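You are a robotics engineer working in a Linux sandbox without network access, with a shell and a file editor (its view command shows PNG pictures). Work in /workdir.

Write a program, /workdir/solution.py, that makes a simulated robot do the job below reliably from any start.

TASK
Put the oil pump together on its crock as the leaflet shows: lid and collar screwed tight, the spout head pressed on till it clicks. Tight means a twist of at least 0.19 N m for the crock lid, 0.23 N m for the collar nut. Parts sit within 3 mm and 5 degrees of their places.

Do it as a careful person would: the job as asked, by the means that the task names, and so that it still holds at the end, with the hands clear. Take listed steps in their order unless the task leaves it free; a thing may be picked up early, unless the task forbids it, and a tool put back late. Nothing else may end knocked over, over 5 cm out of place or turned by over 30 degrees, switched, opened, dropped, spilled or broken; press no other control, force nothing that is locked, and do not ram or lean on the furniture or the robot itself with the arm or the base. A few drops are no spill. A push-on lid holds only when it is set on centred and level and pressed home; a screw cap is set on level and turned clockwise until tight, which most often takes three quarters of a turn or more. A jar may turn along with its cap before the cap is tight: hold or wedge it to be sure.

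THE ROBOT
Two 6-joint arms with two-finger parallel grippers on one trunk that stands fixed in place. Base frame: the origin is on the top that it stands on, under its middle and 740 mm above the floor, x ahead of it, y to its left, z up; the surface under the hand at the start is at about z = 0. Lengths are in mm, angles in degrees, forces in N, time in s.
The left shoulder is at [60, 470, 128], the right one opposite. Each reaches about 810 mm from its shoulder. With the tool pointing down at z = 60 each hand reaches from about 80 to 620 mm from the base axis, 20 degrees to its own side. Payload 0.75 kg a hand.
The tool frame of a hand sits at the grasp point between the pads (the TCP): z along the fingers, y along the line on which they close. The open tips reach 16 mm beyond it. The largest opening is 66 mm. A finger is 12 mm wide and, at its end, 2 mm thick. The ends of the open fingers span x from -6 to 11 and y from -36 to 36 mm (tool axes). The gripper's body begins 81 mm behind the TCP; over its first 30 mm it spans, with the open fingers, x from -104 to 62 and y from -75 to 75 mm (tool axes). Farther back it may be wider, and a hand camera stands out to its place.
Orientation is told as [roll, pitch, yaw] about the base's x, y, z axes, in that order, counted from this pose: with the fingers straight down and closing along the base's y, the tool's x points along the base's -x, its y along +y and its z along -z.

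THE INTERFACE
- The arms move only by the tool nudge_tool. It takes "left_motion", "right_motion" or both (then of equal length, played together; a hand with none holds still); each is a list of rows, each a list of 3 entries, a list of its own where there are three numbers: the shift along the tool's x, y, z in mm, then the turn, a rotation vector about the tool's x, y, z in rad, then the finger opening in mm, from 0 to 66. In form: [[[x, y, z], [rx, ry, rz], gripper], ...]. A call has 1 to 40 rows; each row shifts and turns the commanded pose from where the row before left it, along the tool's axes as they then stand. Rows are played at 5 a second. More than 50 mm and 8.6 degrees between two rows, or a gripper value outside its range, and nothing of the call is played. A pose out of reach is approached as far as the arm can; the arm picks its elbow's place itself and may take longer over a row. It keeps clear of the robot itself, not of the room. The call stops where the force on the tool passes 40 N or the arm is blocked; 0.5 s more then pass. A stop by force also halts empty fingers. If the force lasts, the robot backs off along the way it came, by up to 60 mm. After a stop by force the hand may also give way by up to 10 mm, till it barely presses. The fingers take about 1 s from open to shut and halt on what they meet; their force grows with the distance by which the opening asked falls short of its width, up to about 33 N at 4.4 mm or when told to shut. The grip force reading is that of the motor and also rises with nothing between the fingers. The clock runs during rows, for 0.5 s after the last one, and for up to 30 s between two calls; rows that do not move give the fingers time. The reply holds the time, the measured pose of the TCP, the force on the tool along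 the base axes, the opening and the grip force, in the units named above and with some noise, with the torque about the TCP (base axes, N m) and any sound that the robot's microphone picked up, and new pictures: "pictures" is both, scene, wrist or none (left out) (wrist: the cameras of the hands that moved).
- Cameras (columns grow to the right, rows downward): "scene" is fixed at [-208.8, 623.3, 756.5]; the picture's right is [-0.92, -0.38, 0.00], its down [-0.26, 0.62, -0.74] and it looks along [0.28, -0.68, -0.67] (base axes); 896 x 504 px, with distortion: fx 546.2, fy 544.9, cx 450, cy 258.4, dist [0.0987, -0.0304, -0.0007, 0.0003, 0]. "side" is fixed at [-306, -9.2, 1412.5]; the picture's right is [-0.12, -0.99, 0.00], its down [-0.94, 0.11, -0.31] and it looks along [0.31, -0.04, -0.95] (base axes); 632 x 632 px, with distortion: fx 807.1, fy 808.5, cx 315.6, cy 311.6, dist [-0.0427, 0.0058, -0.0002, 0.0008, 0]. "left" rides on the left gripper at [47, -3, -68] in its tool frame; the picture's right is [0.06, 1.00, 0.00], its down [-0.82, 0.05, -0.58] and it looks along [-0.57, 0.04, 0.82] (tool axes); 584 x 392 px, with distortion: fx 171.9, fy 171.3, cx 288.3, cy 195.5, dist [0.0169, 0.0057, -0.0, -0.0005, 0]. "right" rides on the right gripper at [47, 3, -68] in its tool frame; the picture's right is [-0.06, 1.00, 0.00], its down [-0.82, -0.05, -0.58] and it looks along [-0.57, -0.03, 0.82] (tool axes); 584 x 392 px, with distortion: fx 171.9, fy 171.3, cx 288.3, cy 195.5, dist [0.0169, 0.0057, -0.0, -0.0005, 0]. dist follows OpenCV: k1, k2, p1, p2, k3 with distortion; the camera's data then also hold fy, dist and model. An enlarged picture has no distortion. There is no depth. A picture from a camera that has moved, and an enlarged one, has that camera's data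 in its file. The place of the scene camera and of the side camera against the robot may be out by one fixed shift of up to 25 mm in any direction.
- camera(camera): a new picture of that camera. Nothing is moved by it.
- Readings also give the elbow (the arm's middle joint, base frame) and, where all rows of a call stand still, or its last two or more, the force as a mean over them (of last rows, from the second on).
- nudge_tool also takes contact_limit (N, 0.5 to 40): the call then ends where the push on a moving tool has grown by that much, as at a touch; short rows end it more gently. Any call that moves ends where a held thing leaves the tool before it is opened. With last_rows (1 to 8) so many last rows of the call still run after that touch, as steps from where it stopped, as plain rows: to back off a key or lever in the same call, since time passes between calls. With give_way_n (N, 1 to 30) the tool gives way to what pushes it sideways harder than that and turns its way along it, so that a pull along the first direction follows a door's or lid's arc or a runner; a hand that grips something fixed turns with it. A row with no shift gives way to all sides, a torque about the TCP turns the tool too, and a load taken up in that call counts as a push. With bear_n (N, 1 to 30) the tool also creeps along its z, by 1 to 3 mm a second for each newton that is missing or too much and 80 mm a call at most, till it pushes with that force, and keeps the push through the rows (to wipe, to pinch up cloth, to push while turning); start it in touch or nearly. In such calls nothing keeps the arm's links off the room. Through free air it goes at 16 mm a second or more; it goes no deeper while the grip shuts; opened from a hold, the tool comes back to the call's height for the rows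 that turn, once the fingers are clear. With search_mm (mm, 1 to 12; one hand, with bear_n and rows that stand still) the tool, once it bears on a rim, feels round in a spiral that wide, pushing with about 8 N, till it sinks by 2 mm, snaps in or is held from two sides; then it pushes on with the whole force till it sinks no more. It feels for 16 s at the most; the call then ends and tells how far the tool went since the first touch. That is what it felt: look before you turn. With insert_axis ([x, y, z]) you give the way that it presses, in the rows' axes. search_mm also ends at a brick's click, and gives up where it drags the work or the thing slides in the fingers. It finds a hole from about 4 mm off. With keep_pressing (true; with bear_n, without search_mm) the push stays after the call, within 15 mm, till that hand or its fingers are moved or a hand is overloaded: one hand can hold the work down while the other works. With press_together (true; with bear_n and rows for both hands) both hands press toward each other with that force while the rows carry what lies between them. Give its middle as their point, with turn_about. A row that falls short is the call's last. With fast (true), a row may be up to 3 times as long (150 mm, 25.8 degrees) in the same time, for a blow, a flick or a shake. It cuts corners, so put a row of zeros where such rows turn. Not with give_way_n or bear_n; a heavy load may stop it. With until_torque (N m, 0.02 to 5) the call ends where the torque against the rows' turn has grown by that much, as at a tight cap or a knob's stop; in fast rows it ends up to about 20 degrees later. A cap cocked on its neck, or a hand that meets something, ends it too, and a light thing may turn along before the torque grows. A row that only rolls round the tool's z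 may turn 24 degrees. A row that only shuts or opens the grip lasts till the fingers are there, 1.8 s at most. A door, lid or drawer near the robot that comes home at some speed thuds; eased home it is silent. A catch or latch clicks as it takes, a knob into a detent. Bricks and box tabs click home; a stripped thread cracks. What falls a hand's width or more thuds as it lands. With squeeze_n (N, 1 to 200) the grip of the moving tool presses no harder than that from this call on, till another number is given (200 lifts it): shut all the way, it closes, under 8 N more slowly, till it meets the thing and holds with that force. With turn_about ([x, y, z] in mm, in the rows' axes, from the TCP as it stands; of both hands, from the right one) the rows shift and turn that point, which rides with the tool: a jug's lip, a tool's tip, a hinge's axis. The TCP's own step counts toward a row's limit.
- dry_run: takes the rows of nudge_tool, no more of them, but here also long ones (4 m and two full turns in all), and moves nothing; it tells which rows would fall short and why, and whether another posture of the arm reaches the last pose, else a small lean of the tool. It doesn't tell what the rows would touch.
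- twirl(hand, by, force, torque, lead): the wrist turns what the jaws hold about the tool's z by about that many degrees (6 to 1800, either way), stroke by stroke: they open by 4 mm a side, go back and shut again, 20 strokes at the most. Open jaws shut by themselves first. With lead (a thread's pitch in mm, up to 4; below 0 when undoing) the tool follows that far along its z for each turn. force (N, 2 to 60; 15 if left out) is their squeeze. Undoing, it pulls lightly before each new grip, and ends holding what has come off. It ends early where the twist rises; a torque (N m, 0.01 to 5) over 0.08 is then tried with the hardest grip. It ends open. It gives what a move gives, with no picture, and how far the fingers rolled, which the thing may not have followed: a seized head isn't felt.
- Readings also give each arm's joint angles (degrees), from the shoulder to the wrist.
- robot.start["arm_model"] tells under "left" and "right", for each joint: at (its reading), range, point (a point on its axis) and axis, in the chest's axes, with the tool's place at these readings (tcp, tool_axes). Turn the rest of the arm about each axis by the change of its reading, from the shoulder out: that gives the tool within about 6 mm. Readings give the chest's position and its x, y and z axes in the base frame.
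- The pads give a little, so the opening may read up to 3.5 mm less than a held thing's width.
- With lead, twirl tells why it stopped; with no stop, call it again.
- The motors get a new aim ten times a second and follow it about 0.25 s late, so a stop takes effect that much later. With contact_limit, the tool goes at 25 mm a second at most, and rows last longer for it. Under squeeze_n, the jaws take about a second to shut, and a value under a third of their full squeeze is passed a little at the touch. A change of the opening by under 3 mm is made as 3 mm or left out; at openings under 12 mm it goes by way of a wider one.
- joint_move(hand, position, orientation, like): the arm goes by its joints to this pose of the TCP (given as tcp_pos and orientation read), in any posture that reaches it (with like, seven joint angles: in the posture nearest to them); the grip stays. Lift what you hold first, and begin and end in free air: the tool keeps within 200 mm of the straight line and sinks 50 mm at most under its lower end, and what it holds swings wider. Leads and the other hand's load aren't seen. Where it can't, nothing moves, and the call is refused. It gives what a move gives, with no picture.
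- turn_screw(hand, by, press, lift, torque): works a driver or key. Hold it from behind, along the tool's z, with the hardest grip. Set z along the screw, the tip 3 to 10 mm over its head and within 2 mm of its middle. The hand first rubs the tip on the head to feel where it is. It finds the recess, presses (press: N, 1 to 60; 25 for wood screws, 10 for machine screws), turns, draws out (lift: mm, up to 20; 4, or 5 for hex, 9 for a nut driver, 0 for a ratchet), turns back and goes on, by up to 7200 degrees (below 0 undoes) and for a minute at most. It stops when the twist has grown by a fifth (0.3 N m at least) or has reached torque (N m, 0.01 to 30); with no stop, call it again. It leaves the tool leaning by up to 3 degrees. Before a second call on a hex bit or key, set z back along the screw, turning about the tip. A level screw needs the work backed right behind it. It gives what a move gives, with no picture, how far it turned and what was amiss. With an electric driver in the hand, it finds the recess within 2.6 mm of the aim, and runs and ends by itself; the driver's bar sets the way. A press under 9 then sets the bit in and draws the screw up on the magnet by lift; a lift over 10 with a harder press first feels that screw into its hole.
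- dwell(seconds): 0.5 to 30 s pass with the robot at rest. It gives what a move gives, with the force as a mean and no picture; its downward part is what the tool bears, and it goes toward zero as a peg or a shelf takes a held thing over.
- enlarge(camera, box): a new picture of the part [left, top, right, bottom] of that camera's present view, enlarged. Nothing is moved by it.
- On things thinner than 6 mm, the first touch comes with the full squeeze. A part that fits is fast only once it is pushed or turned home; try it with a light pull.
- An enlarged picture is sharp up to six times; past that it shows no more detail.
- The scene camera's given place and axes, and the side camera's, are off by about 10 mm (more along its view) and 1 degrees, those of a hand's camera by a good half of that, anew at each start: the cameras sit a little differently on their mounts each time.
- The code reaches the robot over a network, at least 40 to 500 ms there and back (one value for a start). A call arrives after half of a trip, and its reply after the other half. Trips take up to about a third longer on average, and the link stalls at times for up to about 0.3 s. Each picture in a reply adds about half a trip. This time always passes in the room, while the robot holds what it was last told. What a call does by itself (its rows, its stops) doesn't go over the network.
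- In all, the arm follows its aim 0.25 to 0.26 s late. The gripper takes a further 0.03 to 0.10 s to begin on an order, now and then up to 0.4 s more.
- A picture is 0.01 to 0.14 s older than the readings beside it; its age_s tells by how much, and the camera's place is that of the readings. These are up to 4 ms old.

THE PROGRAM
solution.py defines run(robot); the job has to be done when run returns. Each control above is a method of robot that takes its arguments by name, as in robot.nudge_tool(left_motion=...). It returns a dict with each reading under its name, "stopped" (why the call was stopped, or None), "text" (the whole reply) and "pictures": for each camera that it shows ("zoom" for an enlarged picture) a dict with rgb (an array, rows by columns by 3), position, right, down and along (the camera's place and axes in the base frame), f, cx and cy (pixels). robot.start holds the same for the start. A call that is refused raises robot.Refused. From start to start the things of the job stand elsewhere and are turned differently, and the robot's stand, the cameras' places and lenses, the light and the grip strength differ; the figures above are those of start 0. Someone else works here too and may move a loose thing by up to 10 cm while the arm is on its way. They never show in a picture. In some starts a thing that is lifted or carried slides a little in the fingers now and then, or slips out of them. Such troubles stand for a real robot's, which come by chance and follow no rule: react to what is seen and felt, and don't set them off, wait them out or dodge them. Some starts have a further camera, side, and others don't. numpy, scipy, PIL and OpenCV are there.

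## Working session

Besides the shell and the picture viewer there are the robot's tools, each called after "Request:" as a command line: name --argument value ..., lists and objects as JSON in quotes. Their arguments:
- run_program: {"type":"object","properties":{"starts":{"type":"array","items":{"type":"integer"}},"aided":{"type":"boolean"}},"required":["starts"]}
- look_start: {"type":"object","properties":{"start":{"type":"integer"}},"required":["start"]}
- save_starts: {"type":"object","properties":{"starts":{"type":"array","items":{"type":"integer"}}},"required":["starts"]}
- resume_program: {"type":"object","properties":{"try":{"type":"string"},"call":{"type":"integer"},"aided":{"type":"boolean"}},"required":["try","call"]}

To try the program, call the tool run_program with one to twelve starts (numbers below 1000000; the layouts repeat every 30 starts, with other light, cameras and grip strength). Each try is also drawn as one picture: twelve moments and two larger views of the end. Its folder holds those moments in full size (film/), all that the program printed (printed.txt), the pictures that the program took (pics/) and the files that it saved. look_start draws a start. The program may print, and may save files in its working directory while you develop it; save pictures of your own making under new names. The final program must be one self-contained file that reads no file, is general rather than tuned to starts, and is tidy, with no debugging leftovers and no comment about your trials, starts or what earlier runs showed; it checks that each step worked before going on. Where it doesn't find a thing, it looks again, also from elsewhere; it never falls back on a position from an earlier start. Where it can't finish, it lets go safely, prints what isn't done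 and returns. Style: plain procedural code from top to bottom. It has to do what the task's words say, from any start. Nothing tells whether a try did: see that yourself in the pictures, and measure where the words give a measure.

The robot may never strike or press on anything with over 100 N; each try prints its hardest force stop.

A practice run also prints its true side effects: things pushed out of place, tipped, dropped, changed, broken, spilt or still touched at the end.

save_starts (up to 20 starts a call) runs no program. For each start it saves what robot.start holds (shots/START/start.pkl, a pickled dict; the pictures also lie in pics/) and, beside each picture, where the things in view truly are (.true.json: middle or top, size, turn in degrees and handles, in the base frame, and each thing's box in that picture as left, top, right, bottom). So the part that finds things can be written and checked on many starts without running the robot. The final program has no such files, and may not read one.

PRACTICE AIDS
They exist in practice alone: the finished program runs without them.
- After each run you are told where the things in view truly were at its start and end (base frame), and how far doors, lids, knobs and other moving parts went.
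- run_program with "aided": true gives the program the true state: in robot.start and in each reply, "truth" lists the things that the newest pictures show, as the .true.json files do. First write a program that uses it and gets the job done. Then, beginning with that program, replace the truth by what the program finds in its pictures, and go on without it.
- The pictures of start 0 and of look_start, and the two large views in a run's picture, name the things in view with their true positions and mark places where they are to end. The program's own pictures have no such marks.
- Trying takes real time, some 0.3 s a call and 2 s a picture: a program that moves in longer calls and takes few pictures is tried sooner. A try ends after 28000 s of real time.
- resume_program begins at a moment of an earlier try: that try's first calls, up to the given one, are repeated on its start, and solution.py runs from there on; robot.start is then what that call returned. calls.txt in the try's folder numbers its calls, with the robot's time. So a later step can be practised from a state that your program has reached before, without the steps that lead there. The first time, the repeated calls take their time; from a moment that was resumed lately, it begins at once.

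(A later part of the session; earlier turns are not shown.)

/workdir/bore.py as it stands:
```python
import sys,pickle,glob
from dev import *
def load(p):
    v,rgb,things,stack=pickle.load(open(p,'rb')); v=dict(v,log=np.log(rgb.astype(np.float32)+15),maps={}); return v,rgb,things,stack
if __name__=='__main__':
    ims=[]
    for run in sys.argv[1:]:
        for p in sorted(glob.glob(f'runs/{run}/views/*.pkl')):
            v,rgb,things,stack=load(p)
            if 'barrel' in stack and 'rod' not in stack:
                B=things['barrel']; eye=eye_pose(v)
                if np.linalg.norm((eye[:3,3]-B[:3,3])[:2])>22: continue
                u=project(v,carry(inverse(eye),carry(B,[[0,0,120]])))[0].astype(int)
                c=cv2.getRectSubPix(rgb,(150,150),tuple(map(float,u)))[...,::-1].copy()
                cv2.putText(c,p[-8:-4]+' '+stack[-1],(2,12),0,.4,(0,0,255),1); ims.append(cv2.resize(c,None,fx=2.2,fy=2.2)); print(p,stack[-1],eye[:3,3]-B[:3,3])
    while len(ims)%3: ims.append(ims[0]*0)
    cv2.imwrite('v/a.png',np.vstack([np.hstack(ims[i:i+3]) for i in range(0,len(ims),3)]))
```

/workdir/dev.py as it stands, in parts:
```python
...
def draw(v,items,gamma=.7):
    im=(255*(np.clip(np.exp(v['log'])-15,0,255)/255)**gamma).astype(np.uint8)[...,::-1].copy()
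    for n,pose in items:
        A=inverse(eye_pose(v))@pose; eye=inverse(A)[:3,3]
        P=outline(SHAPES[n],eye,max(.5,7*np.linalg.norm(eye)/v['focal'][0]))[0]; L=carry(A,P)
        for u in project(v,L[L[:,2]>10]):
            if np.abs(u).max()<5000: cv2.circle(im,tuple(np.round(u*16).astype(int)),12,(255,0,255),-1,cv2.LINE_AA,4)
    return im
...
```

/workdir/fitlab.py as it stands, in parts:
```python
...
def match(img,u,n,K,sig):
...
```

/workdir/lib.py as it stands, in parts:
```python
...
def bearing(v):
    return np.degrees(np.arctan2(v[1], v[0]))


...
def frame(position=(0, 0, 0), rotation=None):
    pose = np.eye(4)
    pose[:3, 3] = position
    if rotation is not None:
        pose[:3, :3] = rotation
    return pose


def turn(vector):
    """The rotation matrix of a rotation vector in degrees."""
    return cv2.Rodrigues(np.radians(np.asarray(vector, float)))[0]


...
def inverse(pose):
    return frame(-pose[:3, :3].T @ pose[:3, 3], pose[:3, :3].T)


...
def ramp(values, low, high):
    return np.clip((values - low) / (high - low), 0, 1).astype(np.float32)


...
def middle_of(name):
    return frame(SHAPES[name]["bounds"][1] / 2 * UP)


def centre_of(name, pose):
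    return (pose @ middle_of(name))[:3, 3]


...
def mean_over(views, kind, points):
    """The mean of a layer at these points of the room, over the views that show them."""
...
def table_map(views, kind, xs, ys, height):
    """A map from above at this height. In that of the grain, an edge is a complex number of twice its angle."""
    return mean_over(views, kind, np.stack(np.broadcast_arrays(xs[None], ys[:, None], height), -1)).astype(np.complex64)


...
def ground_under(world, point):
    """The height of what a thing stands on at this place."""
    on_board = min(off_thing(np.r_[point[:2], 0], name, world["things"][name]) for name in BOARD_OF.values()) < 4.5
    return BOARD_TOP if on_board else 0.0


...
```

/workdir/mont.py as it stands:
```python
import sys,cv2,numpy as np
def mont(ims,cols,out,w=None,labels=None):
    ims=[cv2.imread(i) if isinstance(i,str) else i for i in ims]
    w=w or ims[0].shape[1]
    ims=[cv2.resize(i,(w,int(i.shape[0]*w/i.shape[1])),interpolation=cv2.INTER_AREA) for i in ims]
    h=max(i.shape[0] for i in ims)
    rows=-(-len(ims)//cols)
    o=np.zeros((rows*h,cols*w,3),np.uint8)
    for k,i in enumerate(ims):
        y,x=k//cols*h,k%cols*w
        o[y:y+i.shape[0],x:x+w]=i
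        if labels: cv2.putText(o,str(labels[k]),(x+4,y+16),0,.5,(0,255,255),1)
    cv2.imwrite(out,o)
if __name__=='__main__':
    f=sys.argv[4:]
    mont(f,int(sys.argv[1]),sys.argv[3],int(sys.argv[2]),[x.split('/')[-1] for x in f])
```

```bash
cd /workdir && cat > raw.py <<'E'
import sys,cv2,pickle,numpy as np
from mont import mont
ims=[]; run=None
for a in sys.argv[2:]:
    if '_' in a: run=a; continue
    rgb=pickle.load(open('runs/%s/views/%04d.pkl'%(run,int(a)),'rb'))[1]
    im=cv2.resize(rgb[...,::-1].copy(),(584,392)); cv2.putText(im,a,(4,16),0,.5,(0,0,255),1); ims.append(im)
c=int(sys.argv[1]); mont(ims,c,'v/a.png',min(584,1760//c))
E
python raw.py 3 032_start4 263 276 309 032_start17 484 492 494 534 536 620; ls runs | tail -30; grep -h "score spring 1" runs/0{28,29,30,31,32}*/trace.txt | grep -v "tilt 90" | head -40
```

```text
021_start1
022_start1
023_start0
023_start1
024_start0
025_start0
026_start15
026_start3
026_start5
026_start6
027_start6
028_start15
028_start3
028_start5
028_start6
029_start6
030_start15
031_start5
032_start0
032_start1
032_start10
032_start12
032_start14
032_start16
032_start17
032_start2
032_start4
032_start7
032_start8
032_start9
[262]   score spring 1 1.03 [ 229.5 -208.5    8.1] tilt 0
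[265]   score spring 1 1.13 [ 229.9 -208.2    7.9] tilt 0
[268]   score spring 1 0.93 [ 269.3 -186.     7.9] tilt 0
[271]   score spring 1 1.06 [ 269.2 -185.3    7.7] tilt 0
[268]   score spring 1 0.94 [ 239.9 -152.1   -0.1] tilt 0
[271]   score spring 1 0.98 [ 239.7 -151.3   -0.3] tilt 0
[300]   score spring 1 0.71 [  68.5 -177.2    3.3] tilt 86
[303]   score spring 1 0.82 [  69.8 -180.4   -3.1] tilt 84
[319]   score spring 1 0.73 [  69.9 -176.5  -20.8] tilt 85
[323]   score spring 1 0.72 [  67.6 -174.9  -28.2] tilt 86
[327]   score spring 1 0.81 [  71.2 -174.   -33. ] tilt 83
[331]   score spring 1 0.76 [  71.  -174.4  -31.3] tilt 84
[335]   score spring 1 0.75 [  70.8 -174.2  -31.7] tilt 83
[290]   score spring 1 0.89 [ 160.5 -174.4    7.9] tilt 0 sunk -0.9
[290]   score spring 1 0.89 [ 160.5 -174.4    7.9] tilt 0 sunk -0.9
[293]   score spring 1 0.97 [ 160.1 -174.1    7.9] tilt 0 sunk -0.9
[293]   score spring 1 0.97 [ 160.1 -174.1    7.9] tilt 0 sunk -0.9
[263]   score spring 1 1.01 [ 227.5 -209.4    7.9] tilt 0 sunk 8.9
[263]   score spring 1 1.01 [ 227.5 -209.4    8. ] tilt 0 sunk 9.0
[266]   score spring 1 1.16 [ 228.4 -209.2    8.1] tilt 0 sunk 8.6
[266]   score spring 1 1.16 [ 228.3 -209.2    8.1] tilt 0 sunk 8.6
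[496]   score spring 1 0.11 [ 131.5 -280.8    8. ] tilt 0 sunk 7.8
[496]   score spring 1 0.11 [ 131.5 -280.8    8. ] tilt 0 sunk 7.8
[538]   score spring 1 0.40 [ 226.6 -214.6    8.1] tilt 0 sunk 8.9
[538]   score spring 1 0.40 [ 227.3 -214.     8.1] tilt 0 sunk 8.9
[541]   score spring 1 0.25 [235.3 307.    8. ] tilt 0 sunk -1.0
[541]   score spring 1 0.25 [235.4 307.    8. ] tilt 0 sunk -1.0
[543]   score spring 1 0.01 [260.2 566.4  -0. ] tilt 0 sunk -1.0
[543]   score spring 1 0.01 [260.2 566.8  -0. ] tilt 0 sunk -1.0
[558]   score spring 1 0.09 [ 136.  -283.6    8. ] tilt 0 sunk 5.3
[558]   score spring 1 0.09 [ 136.1 -283.7    8. ] tilt 0 sunk 5.2
[560]   score spring 1 0.39 [ 226.1 -211.     8. ] tilt 0 sunk 9.0
[560]   score spring 1 0.41 [ 226.  -211.5    8. ] tilt 0 sunk 9.0
[602]   score spring 1 0.41 [ 226.7 -215.8    8. ] tilt 0 sunk 9.0
[602]   score spring 1 0.39 [ 227.  -214.7    8.1] tilt 0 sunk 8.9
[605]   score spring 1 0.28 [237.1 308.4   8. ] tilt 0 sunk -1.0
[605]   score spring 1 0.23 [237.3 307.2   8. ] tilt 0 sunk -1.0
[607]   score spring 1 0.01 [266.6 570.2   0. ] tilt 0 sunk -1.0
[607]   score spring 1 0.01 [266.5 569.9   0. ] tilt 0 sunk -1.0
[624]   score spring 1 0.09 [ 130.8 -280.7    8. ] tilt 0 sunk 8.3Traceback (most recent call last):
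  File "/workdir/raw.py", line 6, in <module>
    rgb=pickle.load(open('runs/%s/views/%04d.pkl'%(run,int(a)),'rb'))[1]
                    ~~~~^^^^^^^^^^^^^^^^^^^^^^^^^^^^^^^^^^^^^^^^^^^^
FileNotFoundError: [Errno 2] No such file or directory: 'runs/032_start4/views/0309.pkl'
```

```bash
cd /workdir && python raw.py 3 032_start4 263 276 297 032_start17 484 492 494 534 536 620
```

```text
(no output)
```

View /workdir/v/a.png

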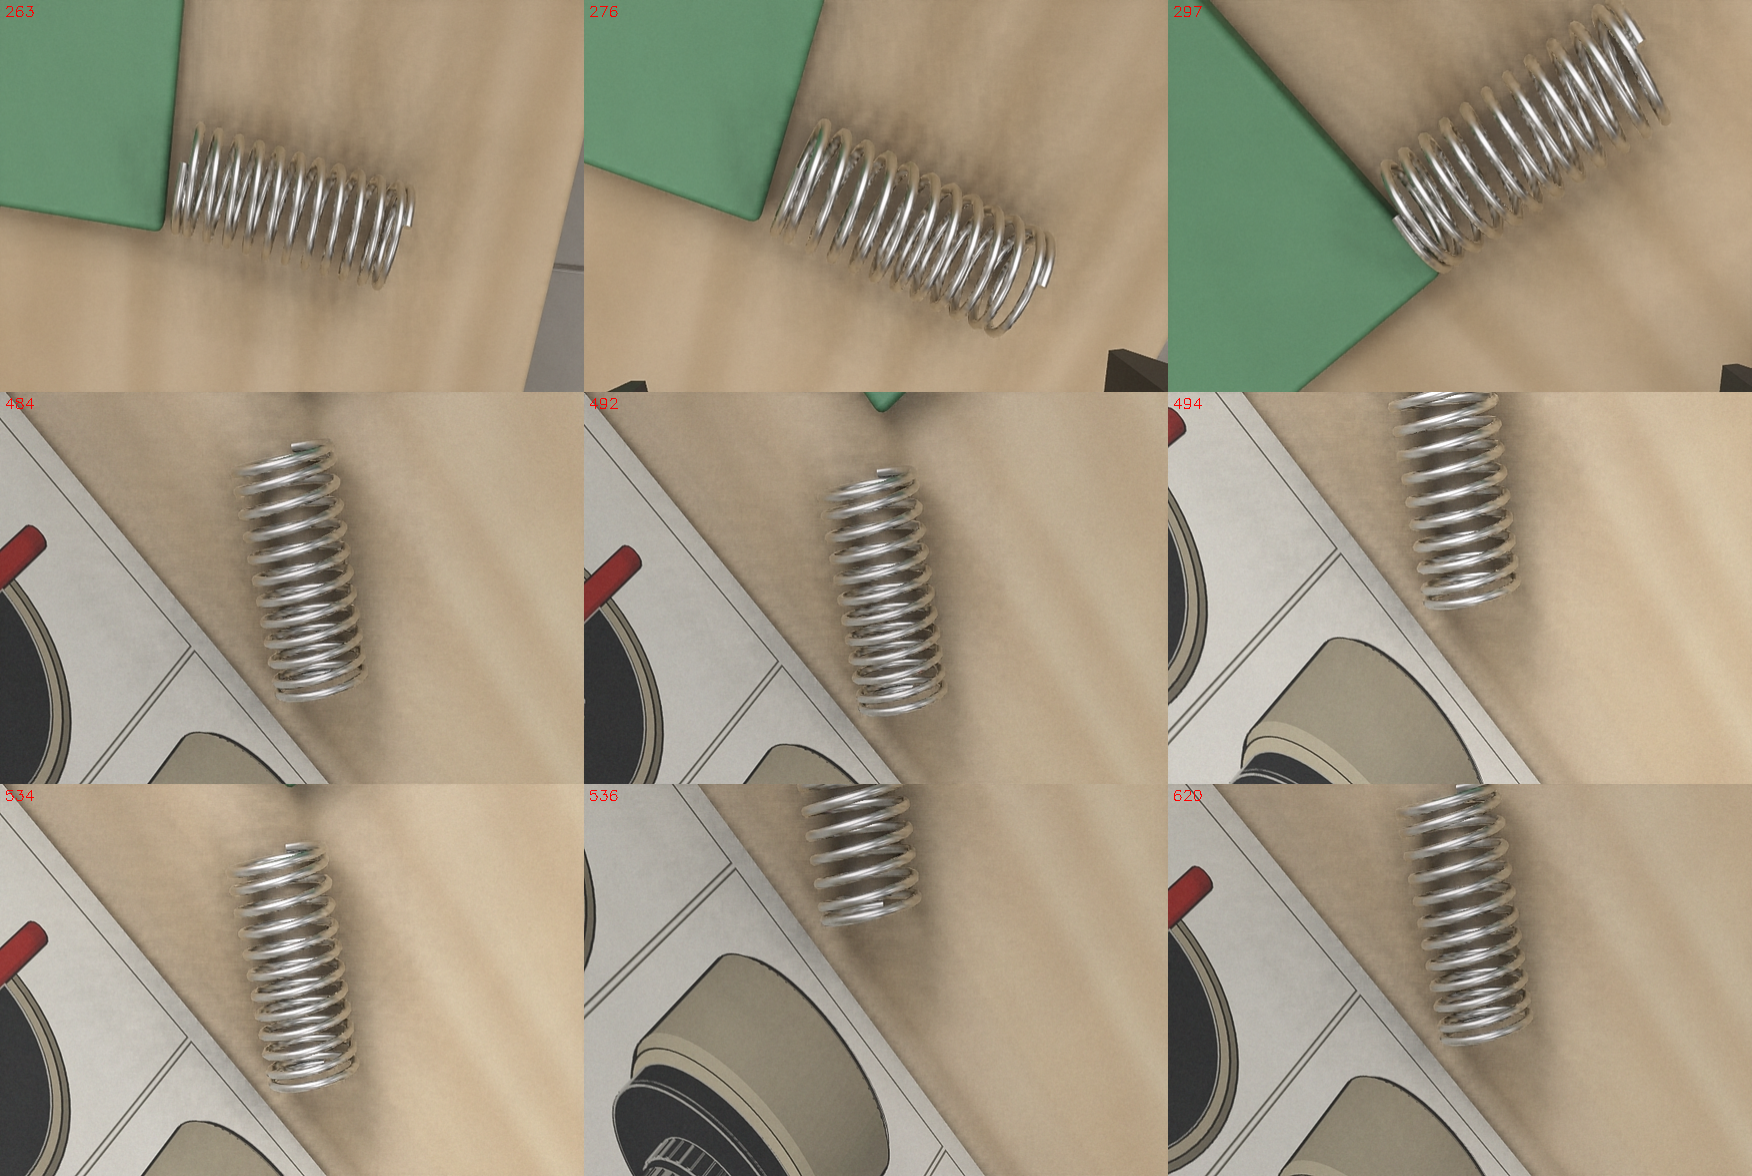

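```bash
cd /workdir && cat > t12.py <<'E'
from bore import *
import re
def fit_coil(world, views, near):
    height = ground_under(world, near) + SHAPES["spring"]["bounds"][0]
    steps = np.arange(-60, 61.0)
    grain = table_map(views, "grain", near[0] + steps, near[1] + steps, height)
    patch = np.stack(np.broadcast_arrays(steps[None, 20:-20], steps[20:-20, None], 0), -1)
    best = (-np.inf, None)
    for yaw in range(0, 180, 2):
        beyond = (np.abs((patch @ turn([0, 0, yaw]))[..., :2]) - [26, 10.5]).max(-1)
        inside, outside = ramp(-beyond, -0.5, 0.5), ramp(beyond, -0.5, 0.5) * ramp(-beyond, -8, -7)
        stripes = (grain * np.exp(-2j * np.radians(yaw))).real.astype(np.float32)
        _, score, _, (column, row) = cv2.minMaxLoc(cv2.filter2D(stripes, -1, inside / inside.sum() - outside / outside.sum())[30:-30, 30:-30])
        if score > best[0]:
            best = (score, frame([near[0] + column - 30, near[1] + row - 30, height], turn([0, 0, yaw]) @ turn([0, 90, 0])))
    return best[0], best[1] @ inverse(middle_of("spring"))
if __name__=='__main__':
  ims=[]
  for run in sys.argv[1:]:
    seen=set()
    for l in open(f'runs/{run}/trace.txt'):
        m=re.match(r'\[(\d+)\]   score (\w+) 1 ([-\d.]+) \[(.*)\] tilt (\d+)',l)
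        if not m or m[1] in seen or (m[2]!='spring' and len(seen)>8): continue
        seen.add(m[1])
        if len(seen)>22: break
        v,rgb,things,stack=load(f'runs/{run}/views/{int(m[1]):04d}.pkl'); w={'things':things,'stack':stack}
        p=np.array(m[4].split(),float)
        if m[2]=='spring' and 'spring' in things: p=centre_of('spring',things['spring'])
        t=time.time(); s,P=fit_coil(w,[v],p)
        print(run,m[1],m[2],m[3],'tilt',m[5],'| coil %.2f'%s,centre_of('spring',P),'%.0f'%bearing(P[:3,2]),'%.2fs'%(time.time()-t))
        if m[2]=='spring' and s>.25 and len(ims)<12 and (len(seen)%3==0): ims.append(draw(v,[('spring',P)]))
  mont(ims,4,'v/a.png',440)
E
python t12.py 032_start4 032_start17 029_start6 028_start6 032_start1; grep "truth spring" runs/032_start{4,17}/trace.txt | head -20 | cut -c1-140
```

```text
032_start4 39 lid 0.94 tilt 1 | coil 0.14 [240.7 133.5  19.5] 70 0.13s
032_start4 42 lid 1.00 tilt 0 | coil 0.14 [266.4 107.4  19.5] 138 0.12s
032_start4 152 barrel 0.97 tilt 0 | coil 0.12 [ 236.8 -362.2   11.5] 20 0.13s
032_start4 155 barrel 1.00 tilt 0 | coil 0.09 [ 242.  -349.6   11.5] 58 0.13s
032_start4 217 ball 0.83 tilt 0 | coil 0.06 [ 120.5 -150.5   19.5] 172 0.13s
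032_start4 220 ball 0.66 tilt 0 | coil 0.03 [ 162.5 -157.2   19.5] 178 0.12s
032_start4 263 spring 0.61 tilt 90 | coil 0.24 [   9.6 -135.8   11.5] 172 0.12s
032_start4 271 spring 0.59 tilt 90 | coil 0.24 [   9.4 -136.4   19.5] 170 0.12s
032_start4 273 spring 0.69 tilt 0 | coil 0.23 [  10.2 -135.1   11.5] 172 0.12s
032_start4 276 spring 0.51 tilt 0 | coil 0.23 [  10.2 -134.1   11.5] 172 0.12s
032_start4 280 spring 0.62 tilt 0 | coil 0.24 [  10.2 -135.1   11.5] 172 0.12s
032_start4 283 spring 0.49 tilt 0 | coil 0.26 [  10.5 -134.3   11.5] 170 0.12s
032_start4 287 spring 0.64 tilt 0 | coil 0.23 [  10.5 -135.3   11.5] 172 0.12s
032_start4 290 spring 0.55 tilt 0 | coil 0.22 [  12.  -135.1   11.5] 170 0.12s
032_start4 294 spring 0.62 tilt 0 | coil 0.24 [  10.  -135.1   11.5] 172 0.12s
032_start4 297 spring 0.60 tilt 0 | coil 0.23 [  10.6 -135.1   11.5] 170 0.12s
032_start4 313 spring 0.59 tilt 0 | coil 0.24 [  10.4 -134.7   11.5] 170 0.13s
032_start4 321 spring 0.59 tilt 90 | coil 0.24 [   9.4 -136.5   19.5] 170 0.13s
032_start4 323 spring 0.64 tilt 0 | coil 0.26 [  10.  -135.6   11.5] 172 0.13s
032_start4 326 spring 0.47 tilt 0 | coil 0.24 [   2.  -133.6   11.5] 170 0.12s
032_start4 343 spring 0.51 tilt 0 | coil 0.25 [   9.6 -134.4   11.5] 170 0.12s
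032_start4 351 spring 0.60 tilt 90 | coil 0.25 [   9.1 -136.4   19.5] 170 0.12s
032_start17 39 lid 0.92 tilt 1 | coil 0.15 [271.2 164.3  19.5] 46 0.12s
032_start17 42 lid 0.89 tilt 0 | coil 0.14 [274.6 161.6  19.5] 38 0.12s
032_start17 154 barrel 1.15 tilt 87 | coil 0.07 [ 256.5 -395.3   11.5] 90 0.12s
032_start17 157 barrel 1.11 tilt 86 | coil 0.11 [ 224.3 -375.8   11.5] 0 0.12s
032_start17 203 barrel 0.78 tilt 88 | coil 0.08 [ 257.2 -403.5   11.5] 90 0.12s
032_start17 206 barrel 0.86 tilt 93 | coil 0.13 [ 224.2 -379.7   11.5] 88 0.12s
032_start17 365 barrel 1.16 tilt 87 | coil 0.09 [ 262.8 -367.9   11.5] 78 0.12s
032_start17 368 barrel 0.99 tilt 87 | coil 0.16 [ 228.9 -343.9   11.5] 90 0.12s
032_start17 435 ball 0.73 tilt 0 | coil 0.08 [  87.4 -176.8   19.5] 0 0.12s
032_start17 484 spring 0.49 tilt 90 | coil 0.30 [ 310.  -134.6   11.5] 60 0.12s
032_start17 492 spring 0.57 tilt 90 | coil 0.30 [ 310.2 -134.6   11.5] 60 0.13s
032_start17 494 spring 0.46 tilt 90 | coil 0.25 [ 313.9 -128.2   11.5] 60 0.12s
032_start17 496 spring 0.11 tilt 0 | coil 0.06 [ 113.5 -288.8   19.5] 130 0.13s
032_start17 534 spring 0.59 tilt 90 | coil 0.31 [ 309.6 -135.6   11.5] 60 0.12s
032_start17 536 spring 0.55 tilt 90 | coil 0.17 [ 319.9 -116.5   11.5] 64 0.13s
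032_start17 538 spring 0.40 tilt 0 | coil 0.07 [ 230.6 -206.6   19.5] 90 0.13s
032_start17 541 spring 0.25 tilt 0 | coil 0.10 [244.3 302.   19.5] 12 0.13s
032_start17 543 spring 0.01 tilt 0 | coil 0.06 [252.2 588.4  11.5] 0 0.12s
032_start17 545 spring 0.28 tilt 90 | coil 0.08 [288.  246.1  11.5] 90 0.12s
032_start17 556 spring 0.45 tilt 90 | coil 0.30 [ 309.7 -134.5   11.5] 60 0.12s
032_start17 558 spring 0.09 tilt 0 | coil 0.06 [ 115.  -290.6   19.5] 130 0.13s
032_start17 560 spring 0.39 tilt 0 | coil 0.07 [ 231.1 -207.    19.5] 80 0.12s
029_start6 300 spring 0.71 tilt 90 | coil 0.26 [  68.3 -150.1   11.5] 96 0.12s
029_start6 303 spring 0.92 tilt 90 | coil 0.18 [  71.  -163.    11.5] 98 0.13s
028_start6 39 lid 1.03 tilt 8 | coil 0.14 [186.3 130.6  19.5] 66 0.12s
028_start6 42 lid 1.05 tilt 9 | coil 0.13 [183.4 116.2  19.5] 102 0.12s
028_start6 144 barrel 0.99 tilt 90 | coil 0.15 [  32.3 -332.8   11.5] 96 0.12s
028_start6 197 barrel 0.96 tilt 90 | coil 0.16 [  22.4 -308.9   11.5] 0 0.12s
028_start6 253 ball 0.75 tilt 0 | coil 0.06 [ 169.7 -160.1   11.5] 6 0.12s
028_start6 256 ball 0.73 tilt 0 | coil 0.06 [ 138.3 -190.1   11.5] 4 0.12s
028_start6 300 spring 0.71 tilt 86 | coil 0.25 [  68.3 -150.1   11.5] 96 0.12s
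028_start6 303 spring 0.82 tilt 84 | coil 0.25 [  68.9 -153.9   11.5] 96 0.12s
028_start6 319 spring 0.73 tilt 85 | coil 0.26 [  68.1 -150.2   11.5] 96 0.12s
028_start6 323 spring 0.72 tilt 86 | coil 0.25 [  68.  -150.2   11.5] 96 0.12s
028_start6 327 spring 0.81 tilt 83 | coil 0.25 [  67.9 -150.5   11.5] 96 0.13s
028_start6 331 spring 0.76 tilt 84 | coil 0.26 [  67.8 -150.8   11.5] 96 0.12s
028_start6 335 spring 0.75 tilt 83 | coil 0.25 [  67.6 -150.1   11.5] 96 0.12s
032_start1 39 lid 0.91 tilt 0 | coil 0.12 [234.6 212.   19.5] 28 0.12s
032_start1 42 lid 0.28 tilt 2 | coil 0.12 [224.8 246.9  19.5] 40 0.13s
032_start1 46 lid 0.02 tilt 2 | coil 0.07 [212.4 248.3  19.5] 168 0.12s
032_start1 54 lid 0.94 tilt 1 | coil 0.14 [210.7 258.3  19.5] 4 0.12s
032_start1 57 lid 0.88 tilt 0 | coil 0.13 [206.7 232.1  19.5] 132 0.13s
032_start1 166 barrel 0.88 tilt 0 | coil 0.13 [ 184.9 -281.2   19.5] 58 0.12s
032_start1 169 barrel 0.91 tilt 0 | coil 0.13 [ 195.9 -281.5   19.5] 4 0.12s
032_start1 233 ball 0.67 tilt 0 | coil 0.09 [ 303.2 -215.8   19.5] 84 0.12s
032_start1 236 ball 0.64 tilt 0 | coil 0.05 [ 305.9 -206.7   19.5] 90 0.12s
032_start1 290 spring 0.89 tilt 0 | coil 0.10 [ 163.8 -162.5   19.5] 84 0.12s
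032_start1 293 spring 0.97 tilt 0 | coil 0.20 [ 161.5 -169.4   19.5] 70 0.12s
runs/032_start4/trace.txt:[276]   truth spring [13.0, -139.0, 12.0] yaw -99.0 tilt 90 [-4.0, 28.0] {}
runs/032_start4/trace.txt:[283]   truth spring [13.0, -139.0, 12.0] yaw -99.0 tilt 90 [-4.0, 28.0] {}
runs/032_start4/trace.txt:[290]   truth spring [13.0, -139.0, 12.0] yaw -99.0 tilt 90 [-4.0, 28.0] {}
runs/032_start4/trace.txt:[309]   truth spring [13.0, -139.0, 12.0] yaw -99.0 tilt 90 [-4.0, 28.0] {}
runs/032_start4/trace.txt:[339]   truth spring [13.0, -139.0, 12.0] yaw -99.0 tilt 90 [-4.0, 28.0] {}
runs/032_start4/trace.txt:[356]   truth spring [13.0, -139.0, 12.0] yaw -99.0 tilt 90 [-4.0, 28.0] {}
runs/032_start17/trace.txt:[545]   truth spring [309.0, -131.0, 11.0] yaw 151.0 tilt 90 [-3.0, 26.0] {}
runs/032_start17/trace.txt:[609]   truth spring [309.0, -131.0, 11.0] yaw 151.0 tilt 90 [-3.0, 26.0] {}
runs/032_start17/trace.txt:[673]   truth spring [309.0, -131.0, 11.0] yaw 151.0 tilt 90 [-3.0, 26.0] {}
runs/032_start17/trace.txt:[737]   truth spring [309.0, -131.0, 11.0] yaw 151.0 tilt 90 [-3.0, 26.0] {}
runs/032_start17/trace.txt:[801]   truth spring [309.0, -131.0, 11.0] yaw 151.0 tilt 90 [-3.0, 26.0] {}
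runs/032_start17/trace.txt:[865]   truth spring [309.0, -131.0, 11.0] yaw 151.0 tilt 90 [-3.0, 26.0] {}
```

View /workdir/v/a.png

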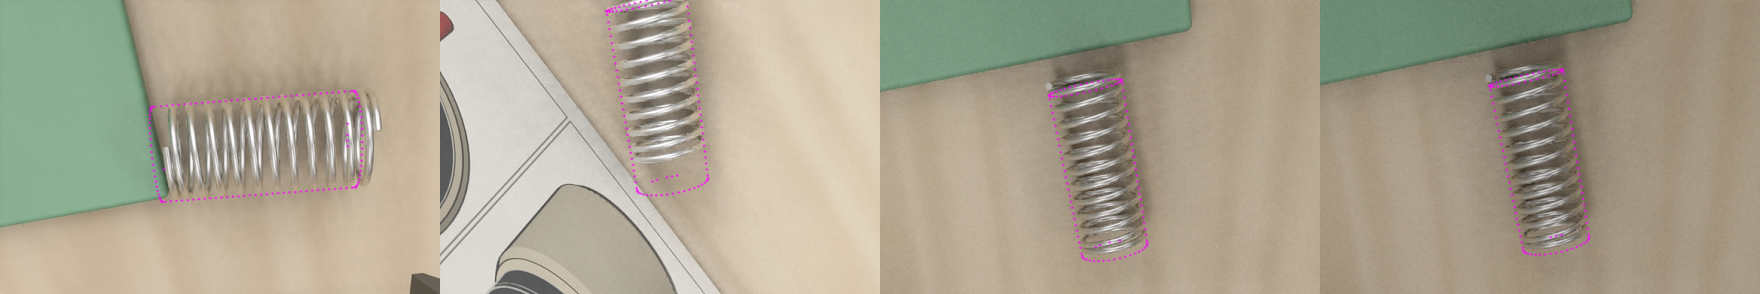

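```bash
cd /workdir && cat > t13.py <<'E'
from bore import *
import re
DBG={}
def fit_coil(world, view, near):
    height = ground_under(world, near) + SHAPES["spring"]["bounds"][0]
    steps = np.arange(-60, 60.1, 0.5)
    grid = np.stack(np.broadcast_arrays(steps[None], steps[:, None], 0), -1)
    light = mean_over([view], "log", grid + [*near[:2], height])[..., 2].astype(np.float32)
    disc = lambda n: cv2.getStructuringElement(cv2.MORPH_ELLIPSE, (n, n))
    glints = ramp(cv2.morphologyEx(light, cv2.MORPH_TOPHAT, disc(7)), 0.1, 0.3)
    coil = cv2.morphologyEx(cv2.morphologyEx(glints, cv2.MORPH_CLOSE, disc(11)), cv2.MORPH_OPEN, disc(15))
    DBG['m']=np.hstack([glints,coil])
    best = (-np.inf, None)
    for yaw in range(0, 180, 2):
        beyond = (np.abs((grid[40:-40, 40:-40] @ turn([0, 0, yaw]))[..., :2]) - [26, 9]).max(-1)
        inside, outside = ramp(-beyond, -2, 2), ramp(beyond, -2, 2) * (beyond < 8)
        _, score, _, (column, row) = cv2.minMaxLoc(cv2.filter2D(coil, -1, inside / inside.sum() - outside / outside.sum()))
        if score > best[0]:
            best = (score, frame(grid[row, column] + [*near[:2], height], turn([0, 0, yaw]) @ turn([0, 90, 0])))
    return best[0], best[1] @ inverse(middle_of("spring"))
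if __name__=='__main__':
  ims=[]
  for run in sys.argv[1:]:
    seen=set()
    for l in open(f'runs/{run}/trace.txt'):
        m=re.match(r'\[(\d+)\]   score (\w+) 1 ([-\d.]+) \[(.*)\] tilt (\d+)',l)
        if not m or m[1] in seen or (m[2]!='spring' and len(seen)>8): continue
        seen.add(m[1])
        if len(seen)>18: break
        v,rgb,things,stack=load(f'runs/{run}/views/{int(m[1]):04d}.pkl'); w={'things':things,'stack':stack}
        p=np.array(m[4].split(),float)
        if m[2]=='spring' and 'spring' in things: p=centre_of('spring',things['spring'])
        t=time.time(); s,P=fit_coil(w,v,p)
        print(run,m[1],m[2],m[3],'tilt',m[5],'| coil %.2f'%s,centre_of('spring',P),'%.0f'%bearing(P[:3,2]),'%.2fs'%(time.time()-t))
        if m[2]=='spring' and s>.25 and len(ims)<20 and (len(seen)%3==0 or 'start1'==run[4:] or '029' in run): ims+=[draw(v,[('spring',P)]),cv2.resize(cv2.cvtColor(np.uint8(255*DBG['m']),8),(584,392))]
  mont(ims,4,'v/a.png',440)
E
python t13.py 032_start4 032_start17 029_start6 028_start6 032_start1 032_start7
```

```text
032_start4 39 lid 0.94 tilt 1 | coil 0.00 [237.7 102.5  19.5] 132 0.31s
032_start4 42 lid 1.00 tilt 0 | coil 0.01 [250.9 100.9  19.5] 58 0.30s
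032_start4 152 barrel 0.97 tilt 0 | coil 0.03 [ 220.8 -382.2   11.5] 90 0.31s
032_start4 155 barrel 1.00 tilt 0 | coil 0.00 [ 152.  -432.6   11.5] 0 0.30s
032_start4 217 ball 0.83 tilt 0 | coil 0.00 [  88.5 -223.5   19.5] 0 0.30s
032_start4 220 ball 0.66 tilt 0 | coil 0.00 [  88.5 -223.2   19.5] 0 0.30s
032_start4 263 spring 0.61 tilt 90 | coil 0.83 [   5.1 -135.3   11.5] 170 0.31s
032_start4 271 spring 0.59 tilt 90 | coil 0.81 [   5.9 -136.4   19.5] 170 0.30s
032_start4 273 spring 0.69 tilt 0 | coil 0.84 [   4.7 -134.6   11.5] 170 0.30s
032_start4 276 spring 0.51 tilt 0 | coil 0.86 [   4.2 -134.1   11.5] 168 0.31s
032_start4 280 spring 0.62 tilt 0 | coil 0.84 [   4.7 -135.1   11.5] 170 0.31s
032_start4 283 spring 0.49 tilt 0 | coil 0.85 [   6.  -134.3   11.5] 170 0.30s
032_start4 287 spring 0.64 tilt 0 | coil 0.84 [   5.  -134.8   11.5] 170 0.31s
032_start4 290 spring 0.55 tilt 0 | coil 0.84 [   4.  -134.1   11.5] 170 0.31s
032_start4 294 spring 0.62 tilt 0 | coil 0.84 [   5.  -135.1   11.5] 170 0.31s
032_start4 297 spring 0.60 tilt 0 | coil 0.84 [   7.6 -134.6   11.5] 172 0.30s
032_start4 313 spring 0.59 tilt 0 | coil 0.84 [   5.4 -135.2   11.5] 170 0.31s
032_start4 321 spring 0.59 tilt 90 | coil 0.82 [   5.4 -136.    19.5] 170 0.30s
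032_start17 39 lid 0.92 tilt 1 | coil 0.00 [197.2  94.3  19.5] 0 0.31s
032_start17 42 lid 0.89 tilt 0 | coil 0.00 [197.6  94.6  19.5] 0 0.31s
032_start17 154 barrel 1.15 tilt 87 | coil 0.00 [ 196.5 -435.3   11.5] 0 0.31s
032_start17 157 barrel 1.11 tilt 86 | coil 0.00 [ 194.3 -434.8   11.5] 0 0.31s
032_start17 203 barrel 0.78 tilt 88 | coil 0.00 [ 193.2 -433.5   11.5] 0 0.31s
032_start17 206 barrel 0.86 tilt 93 | coil 0.00 [ 235.2 -428.7   11.5] 0 0.31s
032_start17 365 barrel 1.16 tilt 87 | coil 0.00 [ 198.8 -431.9   11.5] 0 0.30s
032_start17 368 barrel 0.99 tilt 87 | coil 0.00 [ 196.9 -430.9   11.5] 0 0.31s
032_start17 435 ball 0.73 tilt 0 | coil 0.01 [  36.4 -172.3   19.5] 0 0.31s
032_start17 484 spring 0.49 tilt 90 | coil 0.84 [ 309.5 -134.6   11.5] 58 0.30s
032_start17 492 spring 0.57 tilt 90 | coil 0.84 [ 309.7 -134.6   11.5] 58 0.31s
032_start17 494 spring 0.46 tilt 90 | coil 0.71 [ 312.9 -129.7   11.5] 58 0.31s
032_start17 496 spring 0.11 tilt 0 | coil 0.00 [  85.  -306.8   19.5] 0 0.30s
032_start17 534 spring 0.59 tilt 90 | coil 0.84 [ 309.6 -134.6   11.5] 58 0.31s
032_start17 536 spring 0.55 tilt 90 | coil 0.42 [ 315.9 -125.    11.5] 60 0.31s
032_start17 538 spring 0.40 tilt 0 | coil 0.00 [ 166.6 -274.6   19.5] 0 0.31s
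032_start17 541 spring 0.25 tilt 0 | coil 0.03 [223.3 308.5  19.5] 116 0.31s
032_start17 543 spring 0.01 tilt 0 | coil 0.00 [200.2 506.4  11.5] 0 0.31s
029_start6 300 spring 0.71 tilt 90 | coil 0.85 [  67.3 -151.6   11.5] 96 0.31s
029_start6 303 spring 0.92 tilt 90 | coil 0.74 [  69.  -157.5   11.5] 96 0.31s
028_start6 39 lid 1.03 tilt 8 | coil 0.04 [199.8 121.1  19.5] 138 0.31s
028_start6 42 lid 1.05 tilt 9 | coil 0.13 [170.9 140.2  19.5] 74 0.31s
028_start6 144 barrel 0.99 tilt 90 | coil 0.00 [  10.8 -395.8   11.5] 90 0.31s
028_start6 197 barrel 0.96 tilt 90 | coil 0.11 [ -18.6 -395.9   11.5] 24 0.31s
028_start6 253 ball 0.75 tilt 0 | coil 0.00 [  81.7 -217.1   11.5] 0 0.31s
028_start6 256 ball 0.73 tilt 0 | coil 0.00 [  82.3 -220.1   11.5] 0 0.31s
028_start6 300 spring 0.71 tilt 86 | coil 0.86 [  67.3 -151.6   11.5] 96 0.31s
028_start6 303 spring 0.82 tilt 84 | coil 0.81 [  69.4 -155.4   11.5] 98 0.31s
028_start6 319 spring 0.73 tilt 85 | coil 0.85 [  67.6 -151.7   11.5] 96 0.31s
028_start6 323 spring 0.72 tilt 86 | coil 0.85 [  67.5 -151.7   11.5] 96 0.31s
028_start6 327 spring 0.81 tilt 83 | coil 0.86 [  67.4 -151.5   11.5] 96 0.31s
028_start6 331 spring 0.76 tilt 84 | coil 0.86 [  67.3 -151.8   11.5] 96 0.31s
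028_start6 335 spring 0.75 tilt 83 | coil 0.85 [  67.1 -151.6   11.5] 96 0.31s
032_start1 39 lid 0.91 tilt 0 | coil 0.00 [172.6 157.   19.5] 0 0.31s
032_start1 42 lid 0.28 tilt 2 | coil 0.00 [175.8 157.9  19.5] 0 0.31s
032_start1 46 lid 0.02 tilt 2 | coil 0.00 [177.4 158.3  19.5] 0 0.30s
032_start1 54 lid 0.94 tilt 1 | coil 0.00 [121.7 197.3  19.5] 0 0.31s
032_start1 57 lid 0.88 tilt 0 | coil 0.00 [176.7 266.1  19.5] 0 0.31s
032_start1 166 barrel 0.88 tilt 0 | coil 0.00 [ 156.9 -293.2   19.5] 0 0.31s
032_start1 169 barrel 0.91 tilt 0 | coil 0.00 [ 110.9 -360.5   19.5] 0 0.30s
032_start1 233 ball 0.67 tilt 0 | coil 0.00 [ 226.2 -267.8   19.5] 0 0.31s
032_start1 236 ball 0.64 tilt 0 | coil 0.00 [ 224.9 -267.7   19.5] 0 0.31s
032_start1 290 spring 0.89 tilt 0 | coil 0.29 [ 154.8 -159.5   19.5] 166 0.31s
032_start1 293 spring 0.97 tilt 0 | coil 0.44 [ 162.  -170.4   19.5] 64 0.31s
032_start7 39 lid 0.79 tilt 1 | coil 0.00 [169.6 156.8  19.5] 0 0.31s
032_start7 42 lid 0.73 tilt 0 | coil 0.00 [220.  224.7  19.5] 0 0.30s
032_start7 157 barrel 0.91 tilt 0 | coil 0.00 [ -48.7 -294.9   11.5] 0 0.31s
032_start7 160 barrel 0.95 tilt 0 | coil 0.00 [ -48.6 -294.5   11.5] 0 0.31s
032_start7 223 ball 0.67 tilt 0 | coil 0.00 [ 210.4 -268.4   19.5] 0 0.30s
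032_start7 226 ball 0.65 tilt 0 | coil 0.00 [ 208.9 -269.2   19.5] 0 0.31s
032_start7 272 spring 0.95 tilt 0 | coil 0.35 [ 123.1 -158.7   19.5] 166 0.31s
032_start7 275 spring 1.06 tilt 0 | coil 0.53 [ 113.5 -159.5   19.5] 76 0.31s
032_start7 328 rod 1.05 tilt 0 | coil 0.00 [  49.2 -352.6   19.5] 0 0.31s
```

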